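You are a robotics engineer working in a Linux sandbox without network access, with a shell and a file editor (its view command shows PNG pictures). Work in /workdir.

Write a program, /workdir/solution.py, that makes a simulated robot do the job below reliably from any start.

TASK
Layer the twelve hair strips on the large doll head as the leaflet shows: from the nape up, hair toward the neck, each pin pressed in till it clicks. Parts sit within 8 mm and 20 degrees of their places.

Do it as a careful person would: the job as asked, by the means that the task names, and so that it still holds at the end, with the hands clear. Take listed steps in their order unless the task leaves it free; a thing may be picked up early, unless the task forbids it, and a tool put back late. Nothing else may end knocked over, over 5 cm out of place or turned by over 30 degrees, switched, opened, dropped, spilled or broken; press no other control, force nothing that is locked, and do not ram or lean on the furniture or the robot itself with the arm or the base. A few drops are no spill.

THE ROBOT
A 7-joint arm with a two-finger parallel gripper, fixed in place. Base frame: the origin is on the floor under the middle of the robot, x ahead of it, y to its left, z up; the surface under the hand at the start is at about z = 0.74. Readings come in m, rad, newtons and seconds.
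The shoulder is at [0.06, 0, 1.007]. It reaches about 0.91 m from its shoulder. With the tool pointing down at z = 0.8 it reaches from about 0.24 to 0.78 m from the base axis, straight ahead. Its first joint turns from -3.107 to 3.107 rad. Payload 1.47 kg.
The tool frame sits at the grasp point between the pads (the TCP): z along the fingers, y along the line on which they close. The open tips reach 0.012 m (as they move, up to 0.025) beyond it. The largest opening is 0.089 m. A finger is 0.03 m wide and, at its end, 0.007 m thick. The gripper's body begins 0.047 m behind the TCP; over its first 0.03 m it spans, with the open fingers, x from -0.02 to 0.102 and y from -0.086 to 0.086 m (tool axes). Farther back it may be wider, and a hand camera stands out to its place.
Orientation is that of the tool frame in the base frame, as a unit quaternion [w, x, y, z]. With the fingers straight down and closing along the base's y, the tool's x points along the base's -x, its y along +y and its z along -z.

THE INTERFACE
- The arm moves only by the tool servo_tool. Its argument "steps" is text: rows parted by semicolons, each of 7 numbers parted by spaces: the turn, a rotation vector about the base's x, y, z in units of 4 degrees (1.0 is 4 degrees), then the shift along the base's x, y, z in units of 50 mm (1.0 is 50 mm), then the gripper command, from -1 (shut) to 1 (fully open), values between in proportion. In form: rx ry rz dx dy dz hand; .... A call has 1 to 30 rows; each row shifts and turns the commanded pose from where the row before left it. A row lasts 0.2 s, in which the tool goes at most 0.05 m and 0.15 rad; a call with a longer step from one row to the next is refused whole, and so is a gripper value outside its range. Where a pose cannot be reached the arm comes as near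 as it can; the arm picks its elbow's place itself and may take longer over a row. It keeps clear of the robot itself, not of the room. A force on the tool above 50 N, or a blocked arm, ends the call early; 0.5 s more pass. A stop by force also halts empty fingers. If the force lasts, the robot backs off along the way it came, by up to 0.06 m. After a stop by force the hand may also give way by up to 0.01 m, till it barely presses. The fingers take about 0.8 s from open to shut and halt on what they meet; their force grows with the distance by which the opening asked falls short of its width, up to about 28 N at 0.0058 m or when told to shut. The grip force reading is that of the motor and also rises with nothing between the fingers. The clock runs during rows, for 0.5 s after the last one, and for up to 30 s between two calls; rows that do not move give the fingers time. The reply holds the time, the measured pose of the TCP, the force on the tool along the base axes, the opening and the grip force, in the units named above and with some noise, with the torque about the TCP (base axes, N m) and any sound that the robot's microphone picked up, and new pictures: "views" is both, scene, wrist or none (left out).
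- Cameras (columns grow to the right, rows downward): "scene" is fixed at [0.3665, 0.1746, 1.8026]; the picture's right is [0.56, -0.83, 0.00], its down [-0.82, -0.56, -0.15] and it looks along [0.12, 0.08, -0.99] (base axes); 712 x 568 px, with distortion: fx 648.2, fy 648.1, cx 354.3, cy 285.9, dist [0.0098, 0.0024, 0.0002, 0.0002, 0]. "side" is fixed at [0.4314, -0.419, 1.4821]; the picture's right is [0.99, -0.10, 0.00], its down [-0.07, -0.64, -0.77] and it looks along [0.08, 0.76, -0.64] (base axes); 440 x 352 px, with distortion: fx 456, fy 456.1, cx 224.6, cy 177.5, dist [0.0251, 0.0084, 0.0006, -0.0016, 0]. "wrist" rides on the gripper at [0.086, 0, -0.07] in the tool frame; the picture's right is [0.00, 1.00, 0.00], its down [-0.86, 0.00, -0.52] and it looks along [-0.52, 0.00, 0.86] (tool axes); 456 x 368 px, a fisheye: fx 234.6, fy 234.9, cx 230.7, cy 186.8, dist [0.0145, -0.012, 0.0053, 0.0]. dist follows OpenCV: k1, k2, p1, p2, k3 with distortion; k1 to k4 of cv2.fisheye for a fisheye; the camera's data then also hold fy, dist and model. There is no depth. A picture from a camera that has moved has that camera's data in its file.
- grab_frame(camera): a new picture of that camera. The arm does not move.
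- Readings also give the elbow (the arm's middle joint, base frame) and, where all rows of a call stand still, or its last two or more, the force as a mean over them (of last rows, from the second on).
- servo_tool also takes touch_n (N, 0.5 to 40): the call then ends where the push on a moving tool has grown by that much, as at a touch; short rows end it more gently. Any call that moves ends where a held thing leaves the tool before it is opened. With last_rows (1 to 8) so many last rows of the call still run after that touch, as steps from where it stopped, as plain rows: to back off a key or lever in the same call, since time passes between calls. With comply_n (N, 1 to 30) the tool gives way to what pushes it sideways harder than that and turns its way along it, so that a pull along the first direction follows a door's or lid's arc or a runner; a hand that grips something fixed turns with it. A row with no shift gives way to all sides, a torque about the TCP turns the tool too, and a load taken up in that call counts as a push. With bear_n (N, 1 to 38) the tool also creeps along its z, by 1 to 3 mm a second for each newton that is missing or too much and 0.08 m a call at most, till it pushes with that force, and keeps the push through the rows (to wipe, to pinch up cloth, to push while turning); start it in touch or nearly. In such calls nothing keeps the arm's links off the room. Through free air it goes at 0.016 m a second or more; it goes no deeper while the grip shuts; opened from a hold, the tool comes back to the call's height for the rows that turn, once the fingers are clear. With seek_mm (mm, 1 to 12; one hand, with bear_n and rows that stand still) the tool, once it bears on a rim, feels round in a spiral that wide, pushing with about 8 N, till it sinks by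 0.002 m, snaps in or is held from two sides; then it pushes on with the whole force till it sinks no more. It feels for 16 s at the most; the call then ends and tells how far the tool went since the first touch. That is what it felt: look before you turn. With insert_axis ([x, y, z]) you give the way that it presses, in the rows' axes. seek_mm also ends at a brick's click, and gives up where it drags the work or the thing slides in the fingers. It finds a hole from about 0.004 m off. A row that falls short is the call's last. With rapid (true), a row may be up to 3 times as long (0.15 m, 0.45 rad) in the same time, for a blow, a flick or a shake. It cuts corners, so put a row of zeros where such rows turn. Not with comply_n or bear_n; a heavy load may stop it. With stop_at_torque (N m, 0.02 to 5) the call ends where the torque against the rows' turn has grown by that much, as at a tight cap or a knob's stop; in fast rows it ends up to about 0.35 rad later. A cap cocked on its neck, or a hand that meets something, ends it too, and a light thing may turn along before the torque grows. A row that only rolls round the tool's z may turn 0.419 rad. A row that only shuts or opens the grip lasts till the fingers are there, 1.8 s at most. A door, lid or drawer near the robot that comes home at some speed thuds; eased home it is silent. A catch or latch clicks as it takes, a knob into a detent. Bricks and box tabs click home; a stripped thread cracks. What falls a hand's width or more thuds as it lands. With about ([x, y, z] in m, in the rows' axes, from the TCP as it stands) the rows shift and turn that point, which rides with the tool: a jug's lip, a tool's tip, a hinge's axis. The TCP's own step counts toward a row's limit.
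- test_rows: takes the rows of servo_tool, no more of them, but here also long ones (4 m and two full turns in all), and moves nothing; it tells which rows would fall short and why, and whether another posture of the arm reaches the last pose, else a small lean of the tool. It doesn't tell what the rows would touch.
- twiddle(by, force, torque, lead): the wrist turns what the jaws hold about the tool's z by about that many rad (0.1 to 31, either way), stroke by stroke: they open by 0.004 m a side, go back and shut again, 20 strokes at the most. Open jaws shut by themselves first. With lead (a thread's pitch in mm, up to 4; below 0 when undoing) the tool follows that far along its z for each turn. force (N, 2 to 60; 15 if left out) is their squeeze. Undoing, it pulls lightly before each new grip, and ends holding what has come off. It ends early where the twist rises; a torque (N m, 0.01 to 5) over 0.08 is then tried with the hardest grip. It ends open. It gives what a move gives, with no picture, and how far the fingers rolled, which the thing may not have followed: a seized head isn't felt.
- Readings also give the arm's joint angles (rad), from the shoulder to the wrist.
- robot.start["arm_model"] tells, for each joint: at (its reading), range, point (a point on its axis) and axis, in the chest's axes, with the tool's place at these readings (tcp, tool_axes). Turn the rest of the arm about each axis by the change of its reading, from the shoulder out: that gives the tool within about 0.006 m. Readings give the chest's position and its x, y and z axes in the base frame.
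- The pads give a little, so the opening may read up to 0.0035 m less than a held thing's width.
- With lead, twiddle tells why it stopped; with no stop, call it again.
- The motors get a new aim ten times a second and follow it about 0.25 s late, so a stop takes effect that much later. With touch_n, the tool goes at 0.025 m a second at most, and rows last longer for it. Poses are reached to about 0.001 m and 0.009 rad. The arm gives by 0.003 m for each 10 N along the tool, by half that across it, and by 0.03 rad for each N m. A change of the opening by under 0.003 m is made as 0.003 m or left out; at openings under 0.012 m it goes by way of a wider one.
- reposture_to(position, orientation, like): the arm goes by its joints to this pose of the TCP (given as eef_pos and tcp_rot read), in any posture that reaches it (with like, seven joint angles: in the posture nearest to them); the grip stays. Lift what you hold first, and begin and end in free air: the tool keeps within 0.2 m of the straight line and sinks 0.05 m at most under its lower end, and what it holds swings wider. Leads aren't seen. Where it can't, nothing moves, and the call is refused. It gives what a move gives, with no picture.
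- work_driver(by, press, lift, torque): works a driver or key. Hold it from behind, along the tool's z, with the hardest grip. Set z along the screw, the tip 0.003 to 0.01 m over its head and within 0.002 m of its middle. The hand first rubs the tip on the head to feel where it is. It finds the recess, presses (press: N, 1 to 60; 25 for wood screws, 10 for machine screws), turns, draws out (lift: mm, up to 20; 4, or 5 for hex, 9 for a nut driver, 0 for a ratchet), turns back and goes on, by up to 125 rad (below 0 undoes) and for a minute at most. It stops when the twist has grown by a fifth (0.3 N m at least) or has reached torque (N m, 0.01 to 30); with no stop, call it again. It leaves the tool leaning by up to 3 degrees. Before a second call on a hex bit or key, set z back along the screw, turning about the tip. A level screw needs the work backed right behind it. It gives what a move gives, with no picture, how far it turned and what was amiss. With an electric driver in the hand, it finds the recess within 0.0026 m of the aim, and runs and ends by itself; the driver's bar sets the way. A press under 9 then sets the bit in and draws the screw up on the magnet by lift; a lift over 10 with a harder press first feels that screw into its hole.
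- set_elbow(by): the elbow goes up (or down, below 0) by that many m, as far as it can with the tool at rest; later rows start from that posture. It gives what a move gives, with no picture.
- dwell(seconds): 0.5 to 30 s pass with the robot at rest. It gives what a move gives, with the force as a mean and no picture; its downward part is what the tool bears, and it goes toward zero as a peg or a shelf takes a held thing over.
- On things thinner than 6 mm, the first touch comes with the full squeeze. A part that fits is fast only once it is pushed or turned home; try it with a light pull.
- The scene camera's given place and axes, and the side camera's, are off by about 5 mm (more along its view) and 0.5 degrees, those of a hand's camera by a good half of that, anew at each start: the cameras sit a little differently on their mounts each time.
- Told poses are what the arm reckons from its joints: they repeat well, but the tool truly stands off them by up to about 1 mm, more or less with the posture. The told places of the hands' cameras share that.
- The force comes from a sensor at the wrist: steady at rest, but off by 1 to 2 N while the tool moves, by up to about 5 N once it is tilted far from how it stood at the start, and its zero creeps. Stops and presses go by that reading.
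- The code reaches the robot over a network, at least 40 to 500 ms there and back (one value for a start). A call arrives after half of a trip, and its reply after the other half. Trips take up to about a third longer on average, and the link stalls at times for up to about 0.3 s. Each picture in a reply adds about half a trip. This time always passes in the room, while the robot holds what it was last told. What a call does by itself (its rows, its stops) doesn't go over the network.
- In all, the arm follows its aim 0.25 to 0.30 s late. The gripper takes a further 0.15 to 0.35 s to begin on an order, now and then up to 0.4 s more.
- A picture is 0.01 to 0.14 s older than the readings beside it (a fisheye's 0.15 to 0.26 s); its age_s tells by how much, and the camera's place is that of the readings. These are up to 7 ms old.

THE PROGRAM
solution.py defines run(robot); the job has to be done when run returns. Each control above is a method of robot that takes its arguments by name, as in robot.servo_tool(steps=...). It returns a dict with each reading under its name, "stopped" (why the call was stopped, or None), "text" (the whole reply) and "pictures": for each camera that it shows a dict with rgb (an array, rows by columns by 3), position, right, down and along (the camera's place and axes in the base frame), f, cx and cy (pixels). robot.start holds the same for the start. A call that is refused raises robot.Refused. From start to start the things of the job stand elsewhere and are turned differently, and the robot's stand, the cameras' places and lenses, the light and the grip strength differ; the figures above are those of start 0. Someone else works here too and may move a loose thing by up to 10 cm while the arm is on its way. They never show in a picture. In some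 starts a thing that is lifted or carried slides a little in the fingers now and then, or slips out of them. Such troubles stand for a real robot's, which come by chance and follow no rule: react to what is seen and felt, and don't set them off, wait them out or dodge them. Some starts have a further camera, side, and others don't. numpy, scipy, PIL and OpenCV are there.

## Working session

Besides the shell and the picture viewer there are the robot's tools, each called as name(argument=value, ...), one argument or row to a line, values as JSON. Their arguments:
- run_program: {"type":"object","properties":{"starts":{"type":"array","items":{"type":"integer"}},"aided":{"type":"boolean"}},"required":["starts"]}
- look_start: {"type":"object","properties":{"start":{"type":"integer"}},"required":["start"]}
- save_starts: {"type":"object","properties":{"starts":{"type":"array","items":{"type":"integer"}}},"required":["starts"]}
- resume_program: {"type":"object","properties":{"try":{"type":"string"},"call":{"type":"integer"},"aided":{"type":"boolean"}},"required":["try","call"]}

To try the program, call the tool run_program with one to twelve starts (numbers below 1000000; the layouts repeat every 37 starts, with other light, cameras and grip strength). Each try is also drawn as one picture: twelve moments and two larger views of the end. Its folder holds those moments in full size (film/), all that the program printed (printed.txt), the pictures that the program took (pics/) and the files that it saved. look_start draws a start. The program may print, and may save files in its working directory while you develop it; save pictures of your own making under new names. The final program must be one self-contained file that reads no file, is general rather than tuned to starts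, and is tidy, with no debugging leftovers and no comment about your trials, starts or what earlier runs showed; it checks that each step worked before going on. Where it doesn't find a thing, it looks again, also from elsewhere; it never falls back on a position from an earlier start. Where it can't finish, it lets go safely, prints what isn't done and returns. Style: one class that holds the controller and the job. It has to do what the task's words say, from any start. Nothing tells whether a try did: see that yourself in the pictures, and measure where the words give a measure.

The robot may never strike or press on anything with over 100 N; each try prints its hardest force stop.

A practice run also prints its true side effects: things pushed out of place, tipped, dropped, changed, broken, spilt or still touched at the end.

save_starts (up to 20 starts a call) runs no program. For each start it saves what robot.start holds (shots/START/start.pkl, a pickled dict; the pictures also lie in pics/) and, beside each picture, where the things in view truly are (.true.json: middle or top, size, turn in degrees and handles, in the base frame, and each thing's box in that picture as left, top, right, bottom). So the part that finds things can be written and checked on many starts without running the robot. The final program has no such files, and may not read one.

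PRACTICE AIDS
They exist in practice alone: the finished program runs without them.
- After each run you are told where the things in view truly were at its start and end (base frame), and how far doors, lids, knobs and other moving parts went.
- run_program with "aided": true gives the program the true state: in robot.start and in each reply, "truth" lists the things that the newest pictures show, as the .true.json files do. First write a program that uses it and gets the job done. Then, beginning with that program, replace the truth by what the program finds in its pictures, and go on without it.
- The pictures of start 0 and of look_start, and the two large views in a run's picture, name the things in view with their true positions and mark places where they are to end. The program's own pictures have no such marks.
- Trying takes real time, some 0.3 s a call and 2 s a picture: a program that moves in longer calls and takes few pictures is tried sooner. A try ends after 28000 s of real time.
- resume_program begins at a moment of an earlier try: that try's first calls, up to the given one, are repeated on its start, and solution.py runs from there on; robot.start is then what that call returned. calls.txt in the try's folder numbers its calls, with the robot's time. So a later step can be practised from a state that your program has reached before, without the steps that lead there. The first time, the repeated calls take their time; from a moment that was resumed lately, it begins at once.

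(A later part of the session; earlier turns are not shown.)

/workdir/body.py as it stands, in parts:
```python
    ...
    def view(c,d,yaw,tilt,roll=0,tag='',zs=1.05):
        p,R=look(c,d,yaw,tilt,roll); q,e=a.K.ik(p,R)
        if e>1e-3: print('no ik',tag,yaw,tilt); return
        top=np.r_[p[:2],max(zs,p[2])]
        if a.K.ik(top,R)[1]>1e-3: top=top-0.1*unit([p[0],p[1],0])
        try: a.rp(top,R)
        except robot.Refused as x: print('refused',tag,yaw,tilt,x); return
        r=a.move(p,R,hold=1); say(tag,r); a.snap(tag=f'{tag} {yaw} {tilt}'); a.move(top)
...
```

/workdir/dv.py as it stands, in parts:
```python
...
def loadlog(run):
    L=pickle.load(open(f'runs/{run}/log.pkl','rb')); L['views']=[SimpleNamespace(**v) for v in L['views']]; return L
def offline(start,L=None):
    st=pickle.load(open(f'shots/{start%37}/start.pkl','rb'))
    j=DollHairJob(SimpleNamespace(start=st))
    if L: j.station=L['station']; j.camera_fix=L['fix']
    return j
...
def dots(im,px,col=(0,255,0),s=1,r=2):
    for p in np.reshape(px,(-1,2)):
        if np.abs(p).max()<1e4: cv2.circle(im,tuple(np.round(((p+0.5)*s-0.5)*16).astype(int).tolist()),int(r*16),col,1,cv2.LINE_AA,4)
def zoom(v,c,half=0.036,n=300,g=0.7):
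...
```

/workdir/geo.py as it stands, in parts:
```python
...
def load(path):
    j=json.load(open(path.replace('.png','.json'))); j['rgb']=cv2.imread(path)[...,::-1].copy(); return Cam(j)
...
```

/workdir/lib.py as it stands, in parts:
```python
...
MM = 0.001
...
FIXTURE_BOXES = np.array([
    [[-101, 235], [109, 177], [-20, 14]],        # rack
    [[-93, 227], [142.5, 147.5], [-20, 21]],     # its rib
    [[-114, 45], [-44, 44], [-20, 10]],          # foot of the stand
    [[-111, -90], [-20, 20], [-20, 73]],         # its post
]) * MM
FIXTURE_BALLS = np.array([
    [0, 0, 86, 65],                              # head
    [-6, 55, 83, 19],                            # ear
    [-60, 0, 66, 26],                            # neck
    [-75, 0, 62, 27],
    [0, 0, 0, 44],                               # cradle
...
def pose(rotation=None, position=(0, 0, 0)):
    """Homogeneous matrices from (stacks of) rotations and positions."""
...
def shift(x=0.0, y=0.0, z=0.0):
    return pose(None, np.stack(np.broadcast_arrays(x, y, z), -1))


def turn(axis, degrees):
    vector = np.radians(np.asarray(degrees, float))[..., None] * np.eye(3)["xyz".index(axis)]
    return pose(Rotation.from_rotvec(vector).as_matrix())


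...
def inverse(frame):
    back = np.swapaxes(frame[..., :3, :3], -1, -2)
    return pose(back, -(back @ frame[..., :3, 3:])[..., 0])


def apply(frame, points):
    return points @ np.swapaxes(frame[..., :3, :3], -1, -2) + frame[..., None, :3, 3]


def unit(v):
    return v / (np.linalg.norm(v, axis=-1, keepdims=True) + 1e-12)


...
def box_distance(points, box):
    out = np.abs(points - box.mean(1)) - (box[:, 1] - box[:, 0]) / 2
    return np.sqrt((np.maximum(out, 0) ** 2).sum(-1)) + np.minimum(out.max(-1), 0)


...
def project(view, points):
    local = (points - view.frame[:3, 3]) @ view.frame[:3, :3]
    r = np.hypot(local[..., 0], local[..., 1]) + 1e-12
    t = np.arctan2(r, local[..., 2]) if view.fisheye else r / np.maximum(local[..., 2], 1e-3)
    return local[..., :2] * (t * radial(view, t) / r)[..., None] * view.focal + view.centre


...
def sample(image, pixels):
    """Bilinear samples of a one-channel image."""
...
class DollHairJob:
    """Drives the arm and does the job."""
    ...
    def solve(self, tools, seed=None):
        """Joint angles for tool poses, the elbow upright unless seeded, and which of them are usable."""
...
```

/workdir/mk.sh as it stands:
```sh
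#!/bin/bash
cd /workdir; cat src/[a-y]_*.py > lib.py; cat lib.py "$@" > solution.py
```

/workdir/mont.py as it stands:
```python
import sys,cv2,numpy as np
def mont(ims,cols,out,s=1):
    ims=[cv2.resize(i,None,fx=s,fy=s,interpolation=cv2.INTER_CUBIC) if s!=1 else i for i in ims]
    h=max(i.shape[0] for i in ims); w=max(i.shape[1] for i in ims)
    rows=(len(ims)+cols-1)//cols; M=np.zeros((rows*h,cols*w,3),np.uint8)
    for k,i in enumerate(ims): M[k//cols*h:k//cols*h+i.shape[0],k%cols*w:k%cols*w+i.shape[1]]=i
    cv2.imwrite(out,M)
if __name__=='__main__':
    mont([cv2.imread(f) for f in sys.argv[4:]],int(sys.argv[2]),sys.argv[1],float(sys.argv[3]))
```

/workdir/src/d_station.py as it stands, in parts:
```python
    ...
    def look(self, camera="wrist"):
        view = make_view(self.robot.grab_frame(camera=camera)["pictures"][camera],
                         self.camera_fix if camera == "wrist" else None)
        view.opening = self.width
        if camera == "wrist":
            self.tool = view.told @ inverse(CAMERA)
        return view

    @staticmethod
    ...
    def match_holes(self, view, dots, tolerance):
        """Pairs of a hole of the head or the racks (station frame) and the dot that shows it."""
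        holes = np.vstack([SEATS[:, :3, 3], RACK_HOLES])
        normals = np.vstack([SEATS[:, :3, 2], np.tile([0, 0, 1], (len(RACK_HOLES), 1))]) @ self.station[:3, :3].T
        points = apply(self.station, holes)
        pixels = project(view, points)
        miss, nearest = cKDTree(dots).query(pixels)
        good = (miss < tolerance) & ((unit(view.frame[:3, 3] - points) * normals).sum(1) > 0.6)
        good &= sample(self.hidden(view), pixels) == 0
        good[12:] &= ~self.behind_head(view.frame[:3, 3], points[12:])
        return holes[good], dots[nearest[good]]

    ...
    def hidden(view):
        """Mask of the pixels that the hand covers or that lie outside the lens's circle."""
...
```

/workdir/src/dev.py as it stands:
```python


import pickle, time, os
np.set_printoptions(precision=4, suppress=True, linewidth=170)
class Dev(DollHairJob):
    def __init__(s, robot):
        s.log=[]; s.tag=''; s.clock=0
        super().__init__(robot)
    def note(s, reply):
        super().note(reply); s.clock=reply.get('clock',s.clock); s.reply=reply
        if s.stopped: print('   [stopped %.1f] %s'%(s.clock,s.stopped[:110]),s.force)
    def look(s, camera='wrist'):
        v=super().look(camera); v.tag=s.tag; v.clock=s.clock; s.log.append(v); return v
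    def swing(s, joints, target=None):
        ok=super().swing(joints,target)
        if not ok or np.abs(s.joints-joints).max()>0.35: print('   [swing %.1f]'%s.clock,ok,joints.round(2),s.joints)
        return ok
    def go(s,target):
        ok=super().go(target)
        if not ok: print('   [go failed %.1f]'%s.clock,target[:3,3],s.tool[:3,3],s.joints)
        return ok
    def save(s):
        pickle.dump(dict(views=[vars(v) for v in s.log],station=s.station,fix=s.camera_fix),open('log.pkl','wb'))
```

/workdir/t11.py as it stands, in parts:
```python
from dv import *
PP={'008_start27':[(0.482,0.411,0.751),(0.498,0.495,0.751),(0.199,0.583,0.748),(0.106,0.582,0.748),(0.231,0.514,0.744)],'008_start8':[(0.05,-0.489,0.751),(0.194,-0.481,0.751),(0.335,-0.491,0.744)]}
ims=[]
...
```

View /workdir/v/a.png

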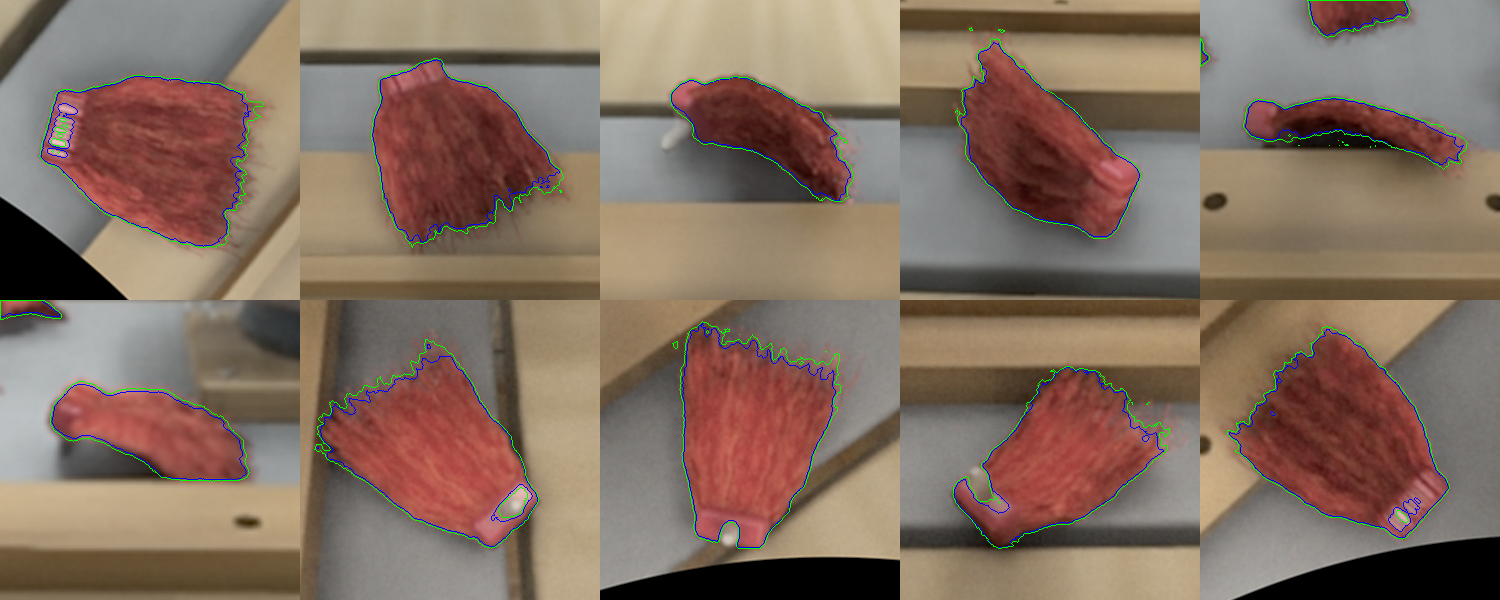

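```bash
cd /workdir; cat > src/b_strip.py <<'EOF'
FREE_AIR = 0.04
SURVEY = (((40, 0, 60), 0.27, 0, 35), ((30, 0, 50), 0.27, 85, 10), ((30, 0, 50), 0.27, -85, 10),
          ((20, 0, 80), 0.22, 0, 5), ((0, 0, 80), 0.22, 0, 52))
STRIP_MIDDLE = np.array([[0, 19.5, 0]]) * MM
STRIP_BODY = np.array([[x,y,z] for x in (-9,9) for y in (-3.5,3.5) for z in (0,8)]+[[0,0,-10.3]]+[[x,y,z] for x in (-14,14) for y,z in ((20,5),(20,10),(42,0),(42,3))])*MM
def strip_distance(p):
    return np.minimum(box_distance(p,np.array([[-9,9],[-3.5,8],[0,9]])*MM),box_distance(p,np.array([[-14,14],[8,42],[0,10]])*MM))

RED = 0.19
PATCH, PATCH_PIXEL = 180, 0.5 * MM
# The hair as it looks, in mm: y, height of its middle, half width, half thickness, how far its edges hang.
HAIR = np.array([[5, 5, 9, 2.2, 0], [10, 7, 12, 2.5, 0], [16, 8, 15, 2.7, 0], [24, 7.5, 16.5, 3, 0], [32, 5, 17.5, 3, 0],
                 [39, 2, 18, 3, 0.]])
BLOCK = np.array([9, 3.75, 4, 1.5])


def strip_balls(rows, columns, HAIR=HAIR, BLOCK=BLOCK):
    """Balls (x, y, z, radius, weight) that make up the red part of a strip."""
    across = np.linspace(-1, 1, columns)
    a, b, c = BLOCK[:3] - BLOCK[3]
    balls = [[a * t, b * i, BLOCK[2] + c * j, BLOCK[3], 2] for t in across for i in (-1, 1) for j in (-1, 1)]
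    balls += [[a * t, b * i, BLOCK[2] + c * j, BLOCK[3], 2] for t in (-1, 1) for i, j in ((0, 1), (0, -1), (1, 0), (-1, 0))]
    for y in np.linspace(HAIR[0, 0], HAIR[-1, 0], rows):
        z, width, radius, hang = (np.interp(y, HAIR[:, 0], column) for column in HAIR.T[1:])
        balls += [[(width - radius) * t, y, z - hang * t * t, radius, 1 if y < 35 else 0.4] for t in across]
    return np.array(balls) * [MM, MM, MM, MM, 1]


def redness(view):
    red, green, blue = np.moveaxis(view.rgb.astype(np.float32), 2, 0)
    return (red - 1.5 * green + 0.5 * blue) / (red + green + 12)


def patch_cells(spots):
    """Row and column in a patch of places given in metres from its middle."""
    cells = np.clip(np.round(spots / PATCH_PIXEL + (PATCH - 1) / 2), 0, PATCH - 1).astype(int)
    return cells[..., 1], cells[..., 0]


def outline_misses(patch, points, balls, stride):
    """How far balls stick out of the red, and how far its edge lies off the balls.

    Gives the misses, their weights, the ball of each and the direction in which moving it adds to the miss."""
    local = (points - patch.eye) @ patch.axes.T
    scale = patch.reach / local[..., 2]
    spots, radii = local[..., :2] * scale[..., None], balls[:, 3] * scale
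    outward = patch.slope[patch_cells(spots)]
    excess = sample(patch.distance, spots / PATCH_PIXEL + (PATCH - 1) / 2) + radii
    seen = patch.cover[patch_cells(spots + outward * radii[..., None])] > local[..., 2] - balls[:, 3]
    edge = patch.edge[::stride]
    offsets = (spots[:, None, :, 0] - edge[:, None, 0]), (spots[:, None, :, 1] - edge[:, None, 1])
    gaps = np.sqrt(offsets[0] ** 2 + offsets[1] ** 2) - radii[:, None]
    nearest, each = gaps.argmin(2), np.arange(len(points))[:, None]
    ball = np.hstack([np.broadcast_to(np.arange(len(balls)), excess.shape), nearest])
    flat = np.hstack([outward, unit(spots[each, nearest] - edge)])
    depth = -((flat * spots[each, ball]).sum(-1) + radii[each, ball]) / patch.reach
    weights = np.hstack([seen * 150 / len(balls), np.full(nearest.shape, float(stride))]) * balls[ball, 4]
    return np.hstack([excess, gaps.min(2)]), weights, ball, np.dstack([flat, depth]) @ patch.axes
EOF
cat > src/e_strips.py <<'EOF'

    # ---------------------------------------------------------------- seeing strips

    def cover_depth(self, eye, lines):
        """How far along each line, as a multiple of it, the fixture first blocks the view from the eye."""
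        start, ways = apply(inverse(self.station), eye[None])[0], lines @ self.station[:3, :3]
        depth = np.full(lines.shape[:-1], 9.0)
        for mirror in ([1, 1, 1], [1, -1, 1]):
            origin, way = start * mirror, ways * mirror + 1e-9
            for box in FIXTURE_BOXES:
                low, high = (box[:, 0] - origin) / way, (box[:, 1] - origin) / way
                enter, leave = np.minimum(low, high).max(-1), np.maximum(low, high).min(-1)
                depth = np.where((enter < leave) & (enter > 0), np.minimum(depth, enter), depth)
            square = (way ** 2).sum(-1)
            for ball in FIXTURE_BALLS[:-1]:
                nearest = way @ (ball[:3] - origin) / square
                inside = nearest ** 2 - (((ball[:3] - origin) ** 2).sum() - ball[3] ** 2) / square
                depth = np.where((inside > 0) & (nearest > 0), np.minimum(depth, nearest - np.sqrt(np.abs(inside))), depth)
        return depth

    def patch(self, view, centre, others=()):
        """The red shape round a point, as a camera aimed straight at it would see it."""
        eye = view.frame[:3, 3]
        reach, along = np.linalg.norm(centre - eye), unit(centre - eye)
        right = unit(np.cross(view.frame[:3, 1], along))
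        axes = np.array([right, np.cross(along, right), along])
        grid = (np.arange(PATCH) - (PATCH - 1) / 2) * PATCH_PIXEL
        lines = np.dstack([*np.meshgrid(grid, grid), np.full((PATCH, PATCH), reach)]) @ axes
        pixels = project(view, eye + lines).astype(np.float32)
        blind = cv2.remap(view.hidden, pixels, None, cv2.INTER_NEAREST, borderValue=1)
        for other in others:
            local = (apply(other, COARSE_BALLS[:, :3]) - eye) @ axes.T
            if local[:, 2].min() > 0.02:
                spots = local[:, :2] / local[:, 2:] * reach / PATCH_PIXEL + (PATCH - 1) / 2
                hull = cv2.convexHull(np.round(spots).astype(np.int32))
                cv2.fillConvexPoly(blind, hull, 1)
                cv2.polylines(blind, [hull], True, 1, int(11 * MM * reach / local[:, 2].min() / PATCH_PIXEL))
        cover = np.kron(self.cover_depth(eye, lines[1::3, 1::3]), np.ones((3, 3))) * reach
        cover = cv2.erode(np.where(blind > 0, 0, cover), np.ones((7, 7)))
        red = cv2.GaussianBlur(cv2.remap(view.red, pixels, None, cv2.INTER_CUBIC), (0, 0), 0.8) > RED
        red = (red & (blind == 0) & (cover > reach - 0.05)).astype(np.uint8)
        red = cv2.morphologyEx(red, cv2.MORPH_CLOSE, cv2.getStructuringElement(cv2.MORPH_ELLIPSE, (9, 9)))
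        shapes = [c for c in cv2.findContours(red, cv2.RETR_EXTERNAL, cv2.CHAIN_APPROX_NONE)[0]
                  if cv2.contourArea(c) > 150 and cv2.pointPolygonTest(c, (PATCH / 2, PATCH / 2), True) > -36]
        red = cv2.drawContours(np.zeros_like(red), shapes, -1, 1, -1)
        distance = cv2.distanceTransform(1 - red, cv2.DIST_L2, 5) - cv2.distanceTransform(red, cv2.DIST_L2, 5)
        distance = cv2.GaussianBlur(np.clip(distance - 0.5 * np.sign(distance), -60, 60), (0, 0), 0.8) * PATCH_PIXEL
        slope = unit(np.dstack(np.gradient(distance)[::-1]))
        edge = np.concatenate([c[::3, 0] for c in shapes] + [np.zeros((0, 2), int)])
        edge = (edge + 0.5 * slope[edge[:, 1], edge[:, 0]] - (PATCH - 1) / 2) * PATCH_PIXEL
        return SimpleNamespace(eye=eye, reach=reach, axes=axes, cover=cover, distance=distance, slope=slope, edge=edge,
                               weight=min(1.0, 0.15 / reach) ** 2)

    def fit_poses(self, frames, patches, balls, stride, softness):
        """Moves each strip pose to fit the patches; gives the poses and how badly they fit."""
        each = np.arange(len(frames))[:, None]
        for soft in softness:
            points, middles = apply(frames, balls[:, :3]), apply(frames, STRIP_MIDDLE)
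            terms = []
            for patch in patches:
                misses, weights, ball, ways = outline_misses(patch, points, balls, stride)
                terms.append((misses + 0.2 * MM, weights * patch.weight, points[each, ball], ways))
            misses, weights, places, ways = (np.concatenate(part, 1) for part in zip(*terms))
            misses = np.maximum(misses, 0)
            cost = (weights * np.log1p((np.minimum(misses, 8 * MM) / MM) ** 2)).sum(1) / sum(p.weight for p in patches)
            weights = weights * np.where(misses > 0, 1, 0.02) / (1 + (misses / soft) ** 2)
            rows = np.dstack([ways, np.cross(places - middles, ways) / 0.02])
            normal = np.swapaxes(rows * weights[..., None], 1, 2)
            steps = -np.linalg.solve(normal @ rows + 0.3 * np.eye(6), normal @ misses[..., None])[..., 0]
            steps *= np.minimum(1.3, 6 * MM / (np.linalg.norm(steps, axis=1, keepdims=True) + 1e-9))
            spins = Rotation.from_rotvec(steps[:, 3:] / 0.02).as_matrix()
            frames = pose(spins, middles[:, 0] + steps[:, :3]) @ pose(None, -middles[:, 0]) @ frames
        return frames, cost
EOF
cat >> src/b_strip.py <<'EOF'


COARSE_BALLS, FINE_BALLS = strip_balls(7, 5), strip_balls(17, 9)
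EOF
python3 - <<'EOF'
s=open('/workdir/src/d_station.py').read()
s=s.replace("""        view.opening = self.width
        if camera == "wrist":
""","""        if camera == "wrist":
            view.opening = self.width
            view.red, view.hidden = redness(view), self.hidden(view)
""").replace("sample(self.hidden(view), pixels)","sample(view.hidden, pixels)")
open('/workdir/src/d_station.py','w').write(s)
s=open('/workdir/src/dev.py').read()
s=s.replace("views=[vars(v) for v in s.log]","views=[{k:x for k,x in vars(v).items() if k not in ('red','hidden')} for v in s.log]")
open('/workdir/src/dev.py','w').write(s)
s=open('/workdir/dv.py').read()
s=s.replace("for v in L['views']]; return L","for v in L['views']]\n    for v in L['views']:\n        if v.fisheye: v.red=redness(v); v.hidden=DollHairJob.hidden(v)\n    return L")
s+='''
def overlay(v,frame,balls=None,half=0.034,n=220,g=0.7,centre=None):
    balls=FINE_BALLS if balls is None else balls
    c=apply(frame,STRIP_MIDDLE)[0] if centre is None else centre
    im,pr=zoom(v,c,half,n,g); P=apply(frame,balls[:,:3]); m=np.zeros((n,n),np.uint8); L=np.linalg.norm(c-v.frame[:3,3])
    for p,q,r in zip(pr(P),P,balls[:,3]): cv2.circle(m,tuple(np.round(p*16).astype(int).tolist()),int(16*r*L/np.linalg.norm(q-v.frame[:3,3])/half*(n-1)/2),1,-1,8,4)
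    cv2.drawContours(im,cv2.findContours(m,cv2.RETR_EXTERNAL,cv2.CHAIN_APPROX_NONE)[0],-1,(0,255,0),1)
    a,b=pr(apply(frame,np.array([[0,0,0],[0,0,-10.3]])*MM)); dots(im,[a,b],(255,0,0),r=1.5)
    return im
def describe(frame):
    c=apply(frame,STRIP_MIDDLE)[0]
    return '[%.1f %.1f %.1f] yaw %.1f tilt %.1f'%(*(c*1e3),np.degrees(np.arctan2(frame[1,0],frame[0,0]))+180,np.degrees(np.arccos(frame[2,2])))
'''
open('/workdir/dv.py','w').write(s)
EOF
./mk.sh
cat > t12.py <<'EOF'
from dv import *
import time
PP={'008_start27':[(0.482,0.411,0.751),(0.498,0.495,0.751),(0.199,0.583,0.748),(0.106,0.582,0.748),(0.231,0.514,0.744)],'008_start8':[(0.05,-0.489,0.751),(0.194,-0.481,0.751),(0.335,-0.491,0.744)]}
ims=[];data=[]
for run,st in (('008_start27',27),('008_start8',8)):
    L=loadlog(run); j=offline(st,L)
    for n,p in enumerate(PP[run]):
        V=[v for v in L['views'] if v.tag=='s%d'%n]; p=np.array(p)+[0,0,0.003]
        t=time.time(); P=[j.patch(v,p) for v in V]; t1=time.time()
        F=np.array([pose(None,p)@turn('z',y)@turn('y',r)@turn('x',-10)@shift(0,-0.02,-0.005) for y in range(0,360,45) for r in (0,60,-60,180)])
        F,c=j.fit_poses(F,P,COARSE_BALLS,3,np.linspace(6,2,14)*MM); o=np.argsort(c); t2=time.time()
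        F2,c2=j.fit_poses(F[o[:3]],P,FINE_BALLS,1,np.linspace(2,1,12)*MM)
        print(run,n,len(V),c[o[:12]].round(0),c2,describe(F2[c2.argmin()]),'%.2f %.2f %.2f'%(t1-t,t2-t1,time.time()-t2))
        data.append((run,n,F2[c2.argmin()]))
        row=[overlay(v,F2[c2.argmin()]) for v in V]; ims+=row+[row[0]*0]*(9-len(row))
pickle.dump(data,open('fit0.pkl','wb'))
mont(ims,9,'v/a.png')
EOF
python3 t12.py
```

```text
008_start27 0 9 [ 89.  90.  90.  90.  90.  90.  90. 103. 110. 116. 117. 117.] [58.6577 58.6604 58.6584] [481.9 411.8 753.0] yaw 294.0 tilt 8.5 0.21 0.46 0.19
008_start27 1 9 [ 73.  73.  73.  73.  73.  73.  73.  73.  74.  91. 109. 109.] [58.1226 58.1228 58.1227] [497.4 495.5 752.5] yaw 302.3 tilt 72.9 0.17 0.41 0.18
008_start27 2 8 [ 75.  75.  75.  75.  75.  75.  75.  75.  75.  84. 124. 125.] [58.0466 58.0466 58.0493] [198.2 583.7 748.7] yaw 343.2 tilt 45.7 0.15 0.38 0.18
008_start27 3 9 [ 76.  76.  76.  76.  76.  76.  76.  76.  76. 131. 132. 132.] [53.7236 53.7236 53.7236] [106.1 583.0 749.5] yaw 38.2 tilt 43.2 0.17 0.43 0.19
008_start27 4 4 [ 84.  84.  84.  84.  84.  84.  84.  84.  95.  97.  97. 134.] [60.6922 60.6949 60.6922] [230.2 514.4 744.0] yaw 346.8 tilt 15.2 0.07 0.18 0.09
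008_start8 0 9 [122. 122. 122. 122. 122. 122. 122. 122. 122. 127. 127. 127.] [100.6623 100.6623 100.6623] [50.4 -488.4 742.2] yaw 89.1 tilt 8.1 0.16 0.41 0.19
008_start8 1 9 [ 82.  82.  82.  82.  82.  82.  82.  82.  82. 113. 113. 113.] [59.4101 59.4102 59.4102] [193.5 -481.0 751.4] yaw 320.9 tilt 7.2 0.16 0.43 0.20
008_start8 2 8 [83. 83. 83. 83. 83. 83. 83. 83. 84. 95. 95. 95.] [57.8868 57.8868 57.8868] [334.7 -490.4 744.3] yaw 120.8 tilt 14.5 0.11 0.35 0.16
```

View /workdir/v/a.png

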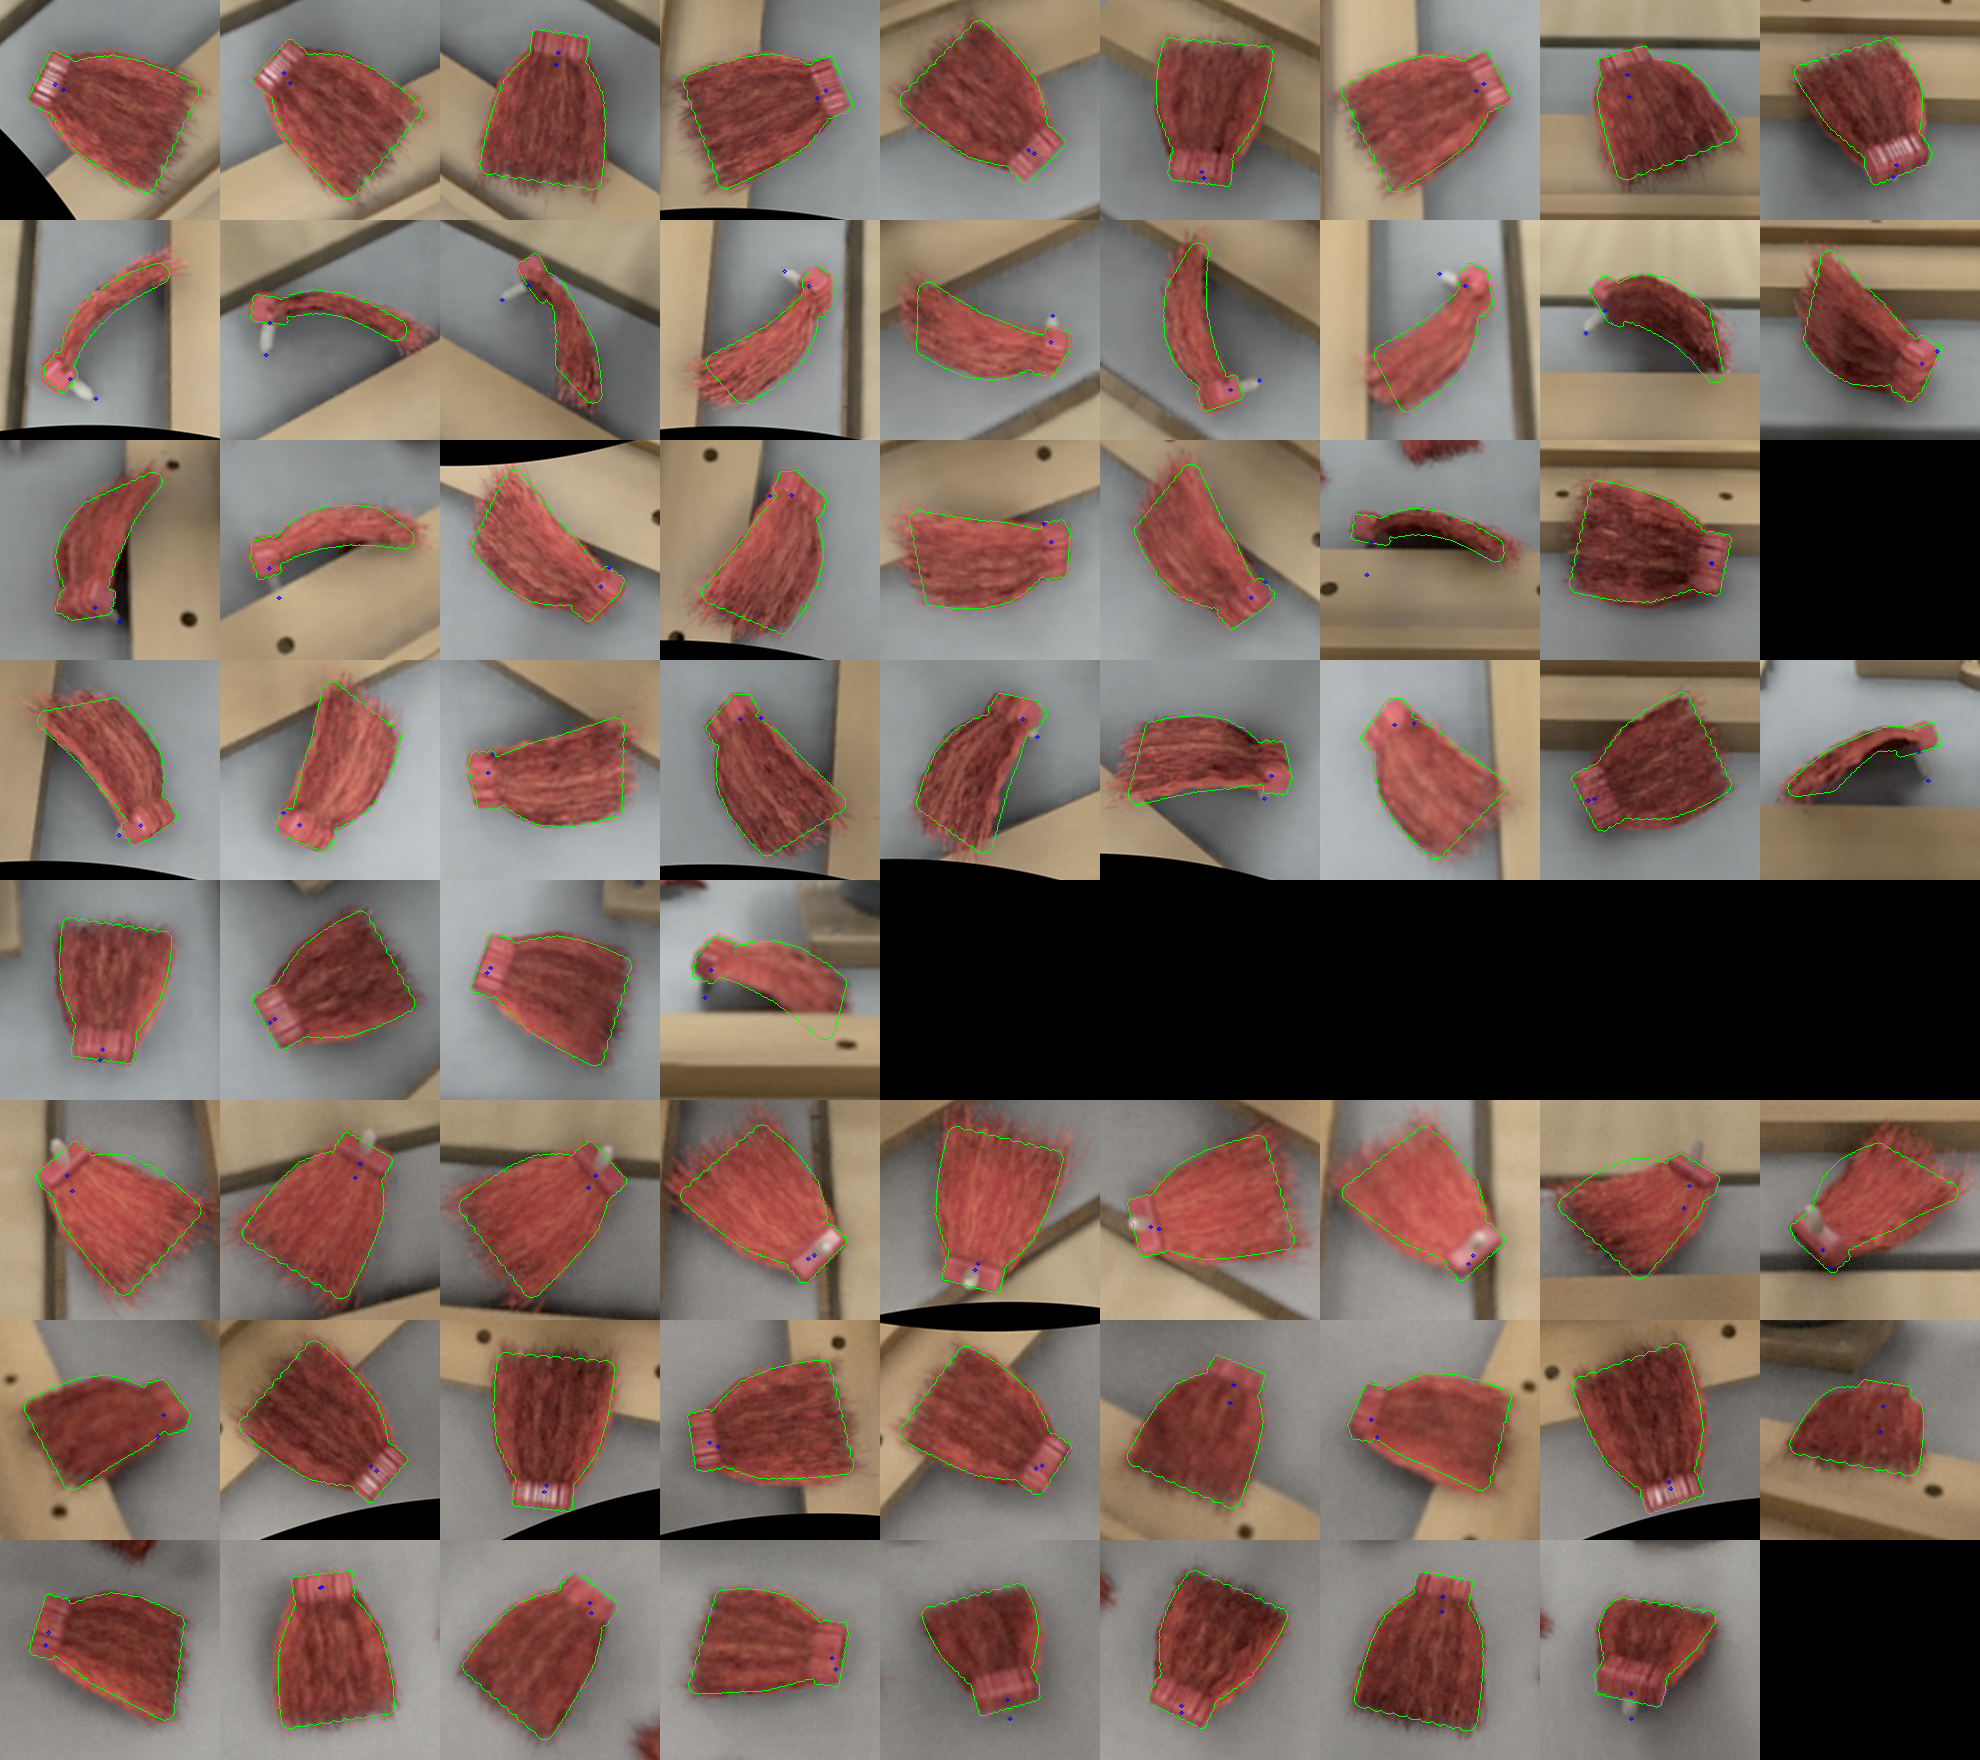

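```bash
cd /workdir; cat > t13.py <<'EOF'
from dv import *
import time
data=pickle.load(open('fit0.pkl','rb'))
Ls={r:loadlog(r) for r in ('008_start27','008_start8')}; J={r:offline(int(r.split('start')[1]),Ls[r]) for r in Ls}
S=[]
for run,n,F in data:
    V=[v for v in Ls[run]['views'] if v.tag=='s%d'%n]; c=apply(F,STRIP_MIDDLE)[0]
    if run=='008_start8' and n==0:
        c=np.array([0.05,-0.489,0.751]); F=pose(None,c)@turn('z',89)@turn('y',180)@turn('x',-9)@shift(0,-0.0195,0)
    S.append(SimpleNamespace(run=run,n=n,V=V,F=F,P=[J[run].patch(v,c+[0,0,0.002]) for v in V],j=J[run]))
H=np.array([[5,5,9,2.2,0],[10,7,13,2.5,0],[16,8,16,2.7,0],[24,7.5,17.5,3,0],[32,5,18,3,0],[40,1,18,3,0.]]); B=BLOCK.copy()
def unpack(x):
    h=H.copy(); h[:,1:]+=x[:24].reshape(6,4); h[-1,0]+=x[24]; b=B.copy(); b+=x[25:29]; return h,b
x=np.zeros(29)
for it in range(8):
    balls=strip_balls(17,9,*unpack(x))
    cs=[]
    for s in S:
        F,c=s.j.fit_poses(s.F[None],s.P,balls,1,np.full(8,1.0*MM)); s.F=F[0]; cs.append(c[0])
    print(it,np.round(cs))
    def res(x):
        balls=strip_balls(17,9,*unpack(x)); r=[]
        for s in S:
            pts=apply(s.F[None],balls[:,:3])
            for p in s.P:
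                m,w,_,_=outline_misses(p,pts,balls,1); m=np.maximum(m[0]+0.2*MM,0)/MM
                r.append(np.sqrt(w[0]*p.weight*np.log1p(m**2)))
        h,b=unpack(x)
        return np.concatenate(r+[x*1.0,3*np.diff(h[:,3]),3*np.diff(h[:,4])])
    for k in range(2):
        r0=res(x); Jm=np.stack([(res(x+0.15*e)-res(x-0.15*e))/0.3 for e in np.eye(len(x))],1)
        x=x-np.linalg.solve(Jm.T@Jm+5*np.eye(len(x)),Jm.T@r0)
h,b=unpack(x); print(h.round(1),b.round(2))
for s in S: print(s.run,s.n,describe(s.F),(s.F[2,:3]).round(3))
pickle.dump((h,b,[(s.run,s.n,s.F) for s in S]),open('fit1.pkl','wb'))
ims=[]
for s in S[1:3]+S[5:8]:
    row=[overlay(v,s.F,strip_balls(17,9,h,b)) for v in s.V]; ims+=row+[row[0]*0]*(9-len(row))
mont(ims,9,'v/a.png')
EOF
time python3 t13.py
```

```text
0 [ 41.  56.  52.  49.  40. 237.  39.  39.]
1 [ 31.  45.  40.  42.  28. 223.  27.  27.]
2 [ 29.  44.  37.  39.  26. 213.  24.  24.]
3 [ 29.  43.  36.  37.  27. 207.  24.  25.]
4 [ 29.  43.  36.  37.  27. 208.  23.  25.]
5 [ 28.  43.  36.  37.  28. 206.  24.  25.]
6 [ 28.  43.  36.  37.  28. 201.  24.  26.]
7 [ 28.  43.  36.  37.  29. 199.  24.  27.]
[[ 5.   5.2 13.2  2.8  0.4]
 [10.   7.  14.1  1.9  0.5]
 [16.   8.4 16.9  2.1  0.6]
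 [24.   7.9 17.6  2.4  0.8]
 [32.   5.3 19.   2.6  0.5]
 [41.   1.2 18.4  3.7  0.3]] [9.02 3.94 4.36 1.84]
008_start27 0 [481.9 411.7 750.3] yaw 294.2 tilt 1.6 [-0.012  0.026  1.   ]
008_start27 1 [497.4 495.5 752.3] yaw 302.5 tilt 74.6 [0.958 0.103 0.266]
008_start27 2 [198.3 583.5 748.6] yaw 344.7 tilt 47.7 [0.738 0.048 0.673]
008_start27 3 [106.1 582.9 749.2] yaw 37.6 tilt 47.7 [-0.736  0.071  0.674]
008_start27 4 [230.2 514.5 743.4] yaw 348.6 tilt 18.5 [-0.03  -0.315  0.948]
008_start8 0 [51.2 -487.3 749.1] yaw 76.6 tilt 154.5 [ 0.119 -0.413 -0.903]
008_start8 1 [193.3 -480.7 749.6] yaw 320.0 tilt 3.0 [0.    0.053 0.999]
008_start8 2 [334.7 -490.5 743.1] yaw 119.2 tilt 17.1 [-0.012 -0.294  0.956]
real	1m4.222s
user	1m3.357s
sys	0m0.485s
```

View /workdir/v/a.png

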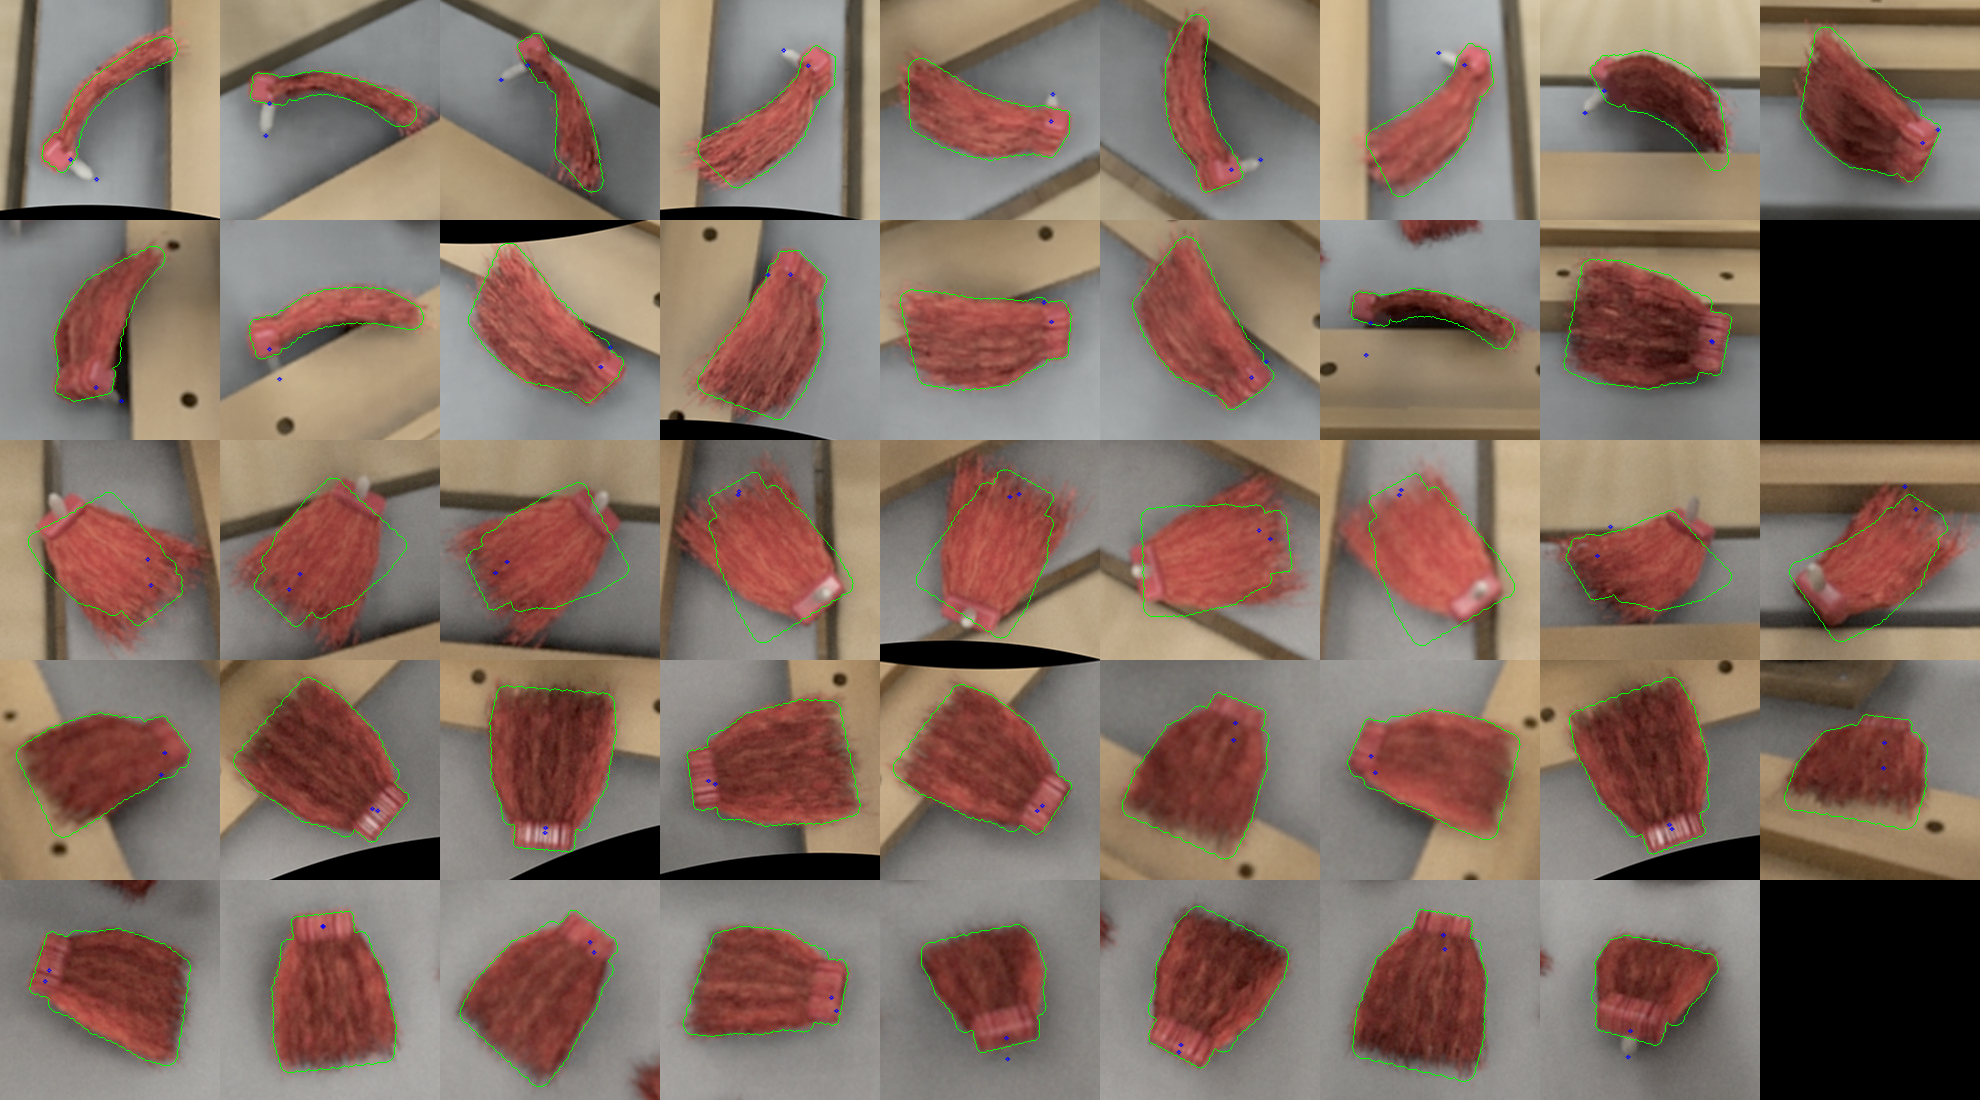

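```bash
cd /workdir; sed -i "s/turn('z',89)@turn('y',180)/turn('z',-91)@turn('y',180)/; s/S\[1:3\]+S\[5:8\]/S[1:2]+S[5:6]+S[7:8]/" t13.py; time python3 t13.py
```

```text
0 [41. 56. 52. 49. 40. 75. 39. 39.]
1 [31. 45. 40. 41. 27. 52. 26. 26.]
2 [28. 43. 36. 37. 27. 44. 23. 24.]
3 [26. 43. 36. 36. 27. 41. 22. 24.]
4 [25. 42. 36. 36. 27. 40. 22. 25.]
5 [25. 42. 35. 36. 28. 39. 22. 25.]
6 [25. 42. 35. 36. 28. 39. 22. 25.]
7 [25. 42. 35. 36. 28. 39. 22. 26.]
[[ 5.   5.3 11.7  2.8  0.8]
 [10.   7.1 14.3  2.1  0.7]
 [16.   8.3 16.7  2.1  0.7]
 [24.   7.8 17.6  2.5  0.7]
 [32.   4.9 19.2  2.6  0.5]
 [42.1  0.9 19.2  3.3  0.4]] [9.07 3.89 4.41 2.03]
008_start27 0 [482.0 411.7 750.4] yaw 294.2 tilt 1.9 [-0.015  0.029  0.999]
008_start27 1 [497.6 495.5 752.2] yaw 303.0 tilt 74.5 [0.958 0.103 0.267]
008_start27 2 [198.4 583.6 748.6] yaw 345.3 tilt 47.6 [0.737 0.046 0.674]
008_start27 3 [106.0 583.0 749.2] yaw 36.8 tilt 47.3 [-0.732  0.067  0.678]
008_start27 4 [230.4 514.6 743.3] yaw 348.3 tilt 19.0 [-0.044 -0.322  0.946]
008_start8 0 [49.4 -488.3 750.8] yaw 268.5 tilt 172.8 [-0.034  0.12  -0.992]
008_start8 1 [193.4 -480.6 749.6] yaw 320.0 tilt 2.7 [0.003 0.048 0.999]
008_start8 2 [334.6 -490.5 743.1] yaw 119.1 tilt 17.1 [-0.014 -0.293  0.956]
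real	0m51.453s
user	0m52.696s
sys	0m0.411s
```

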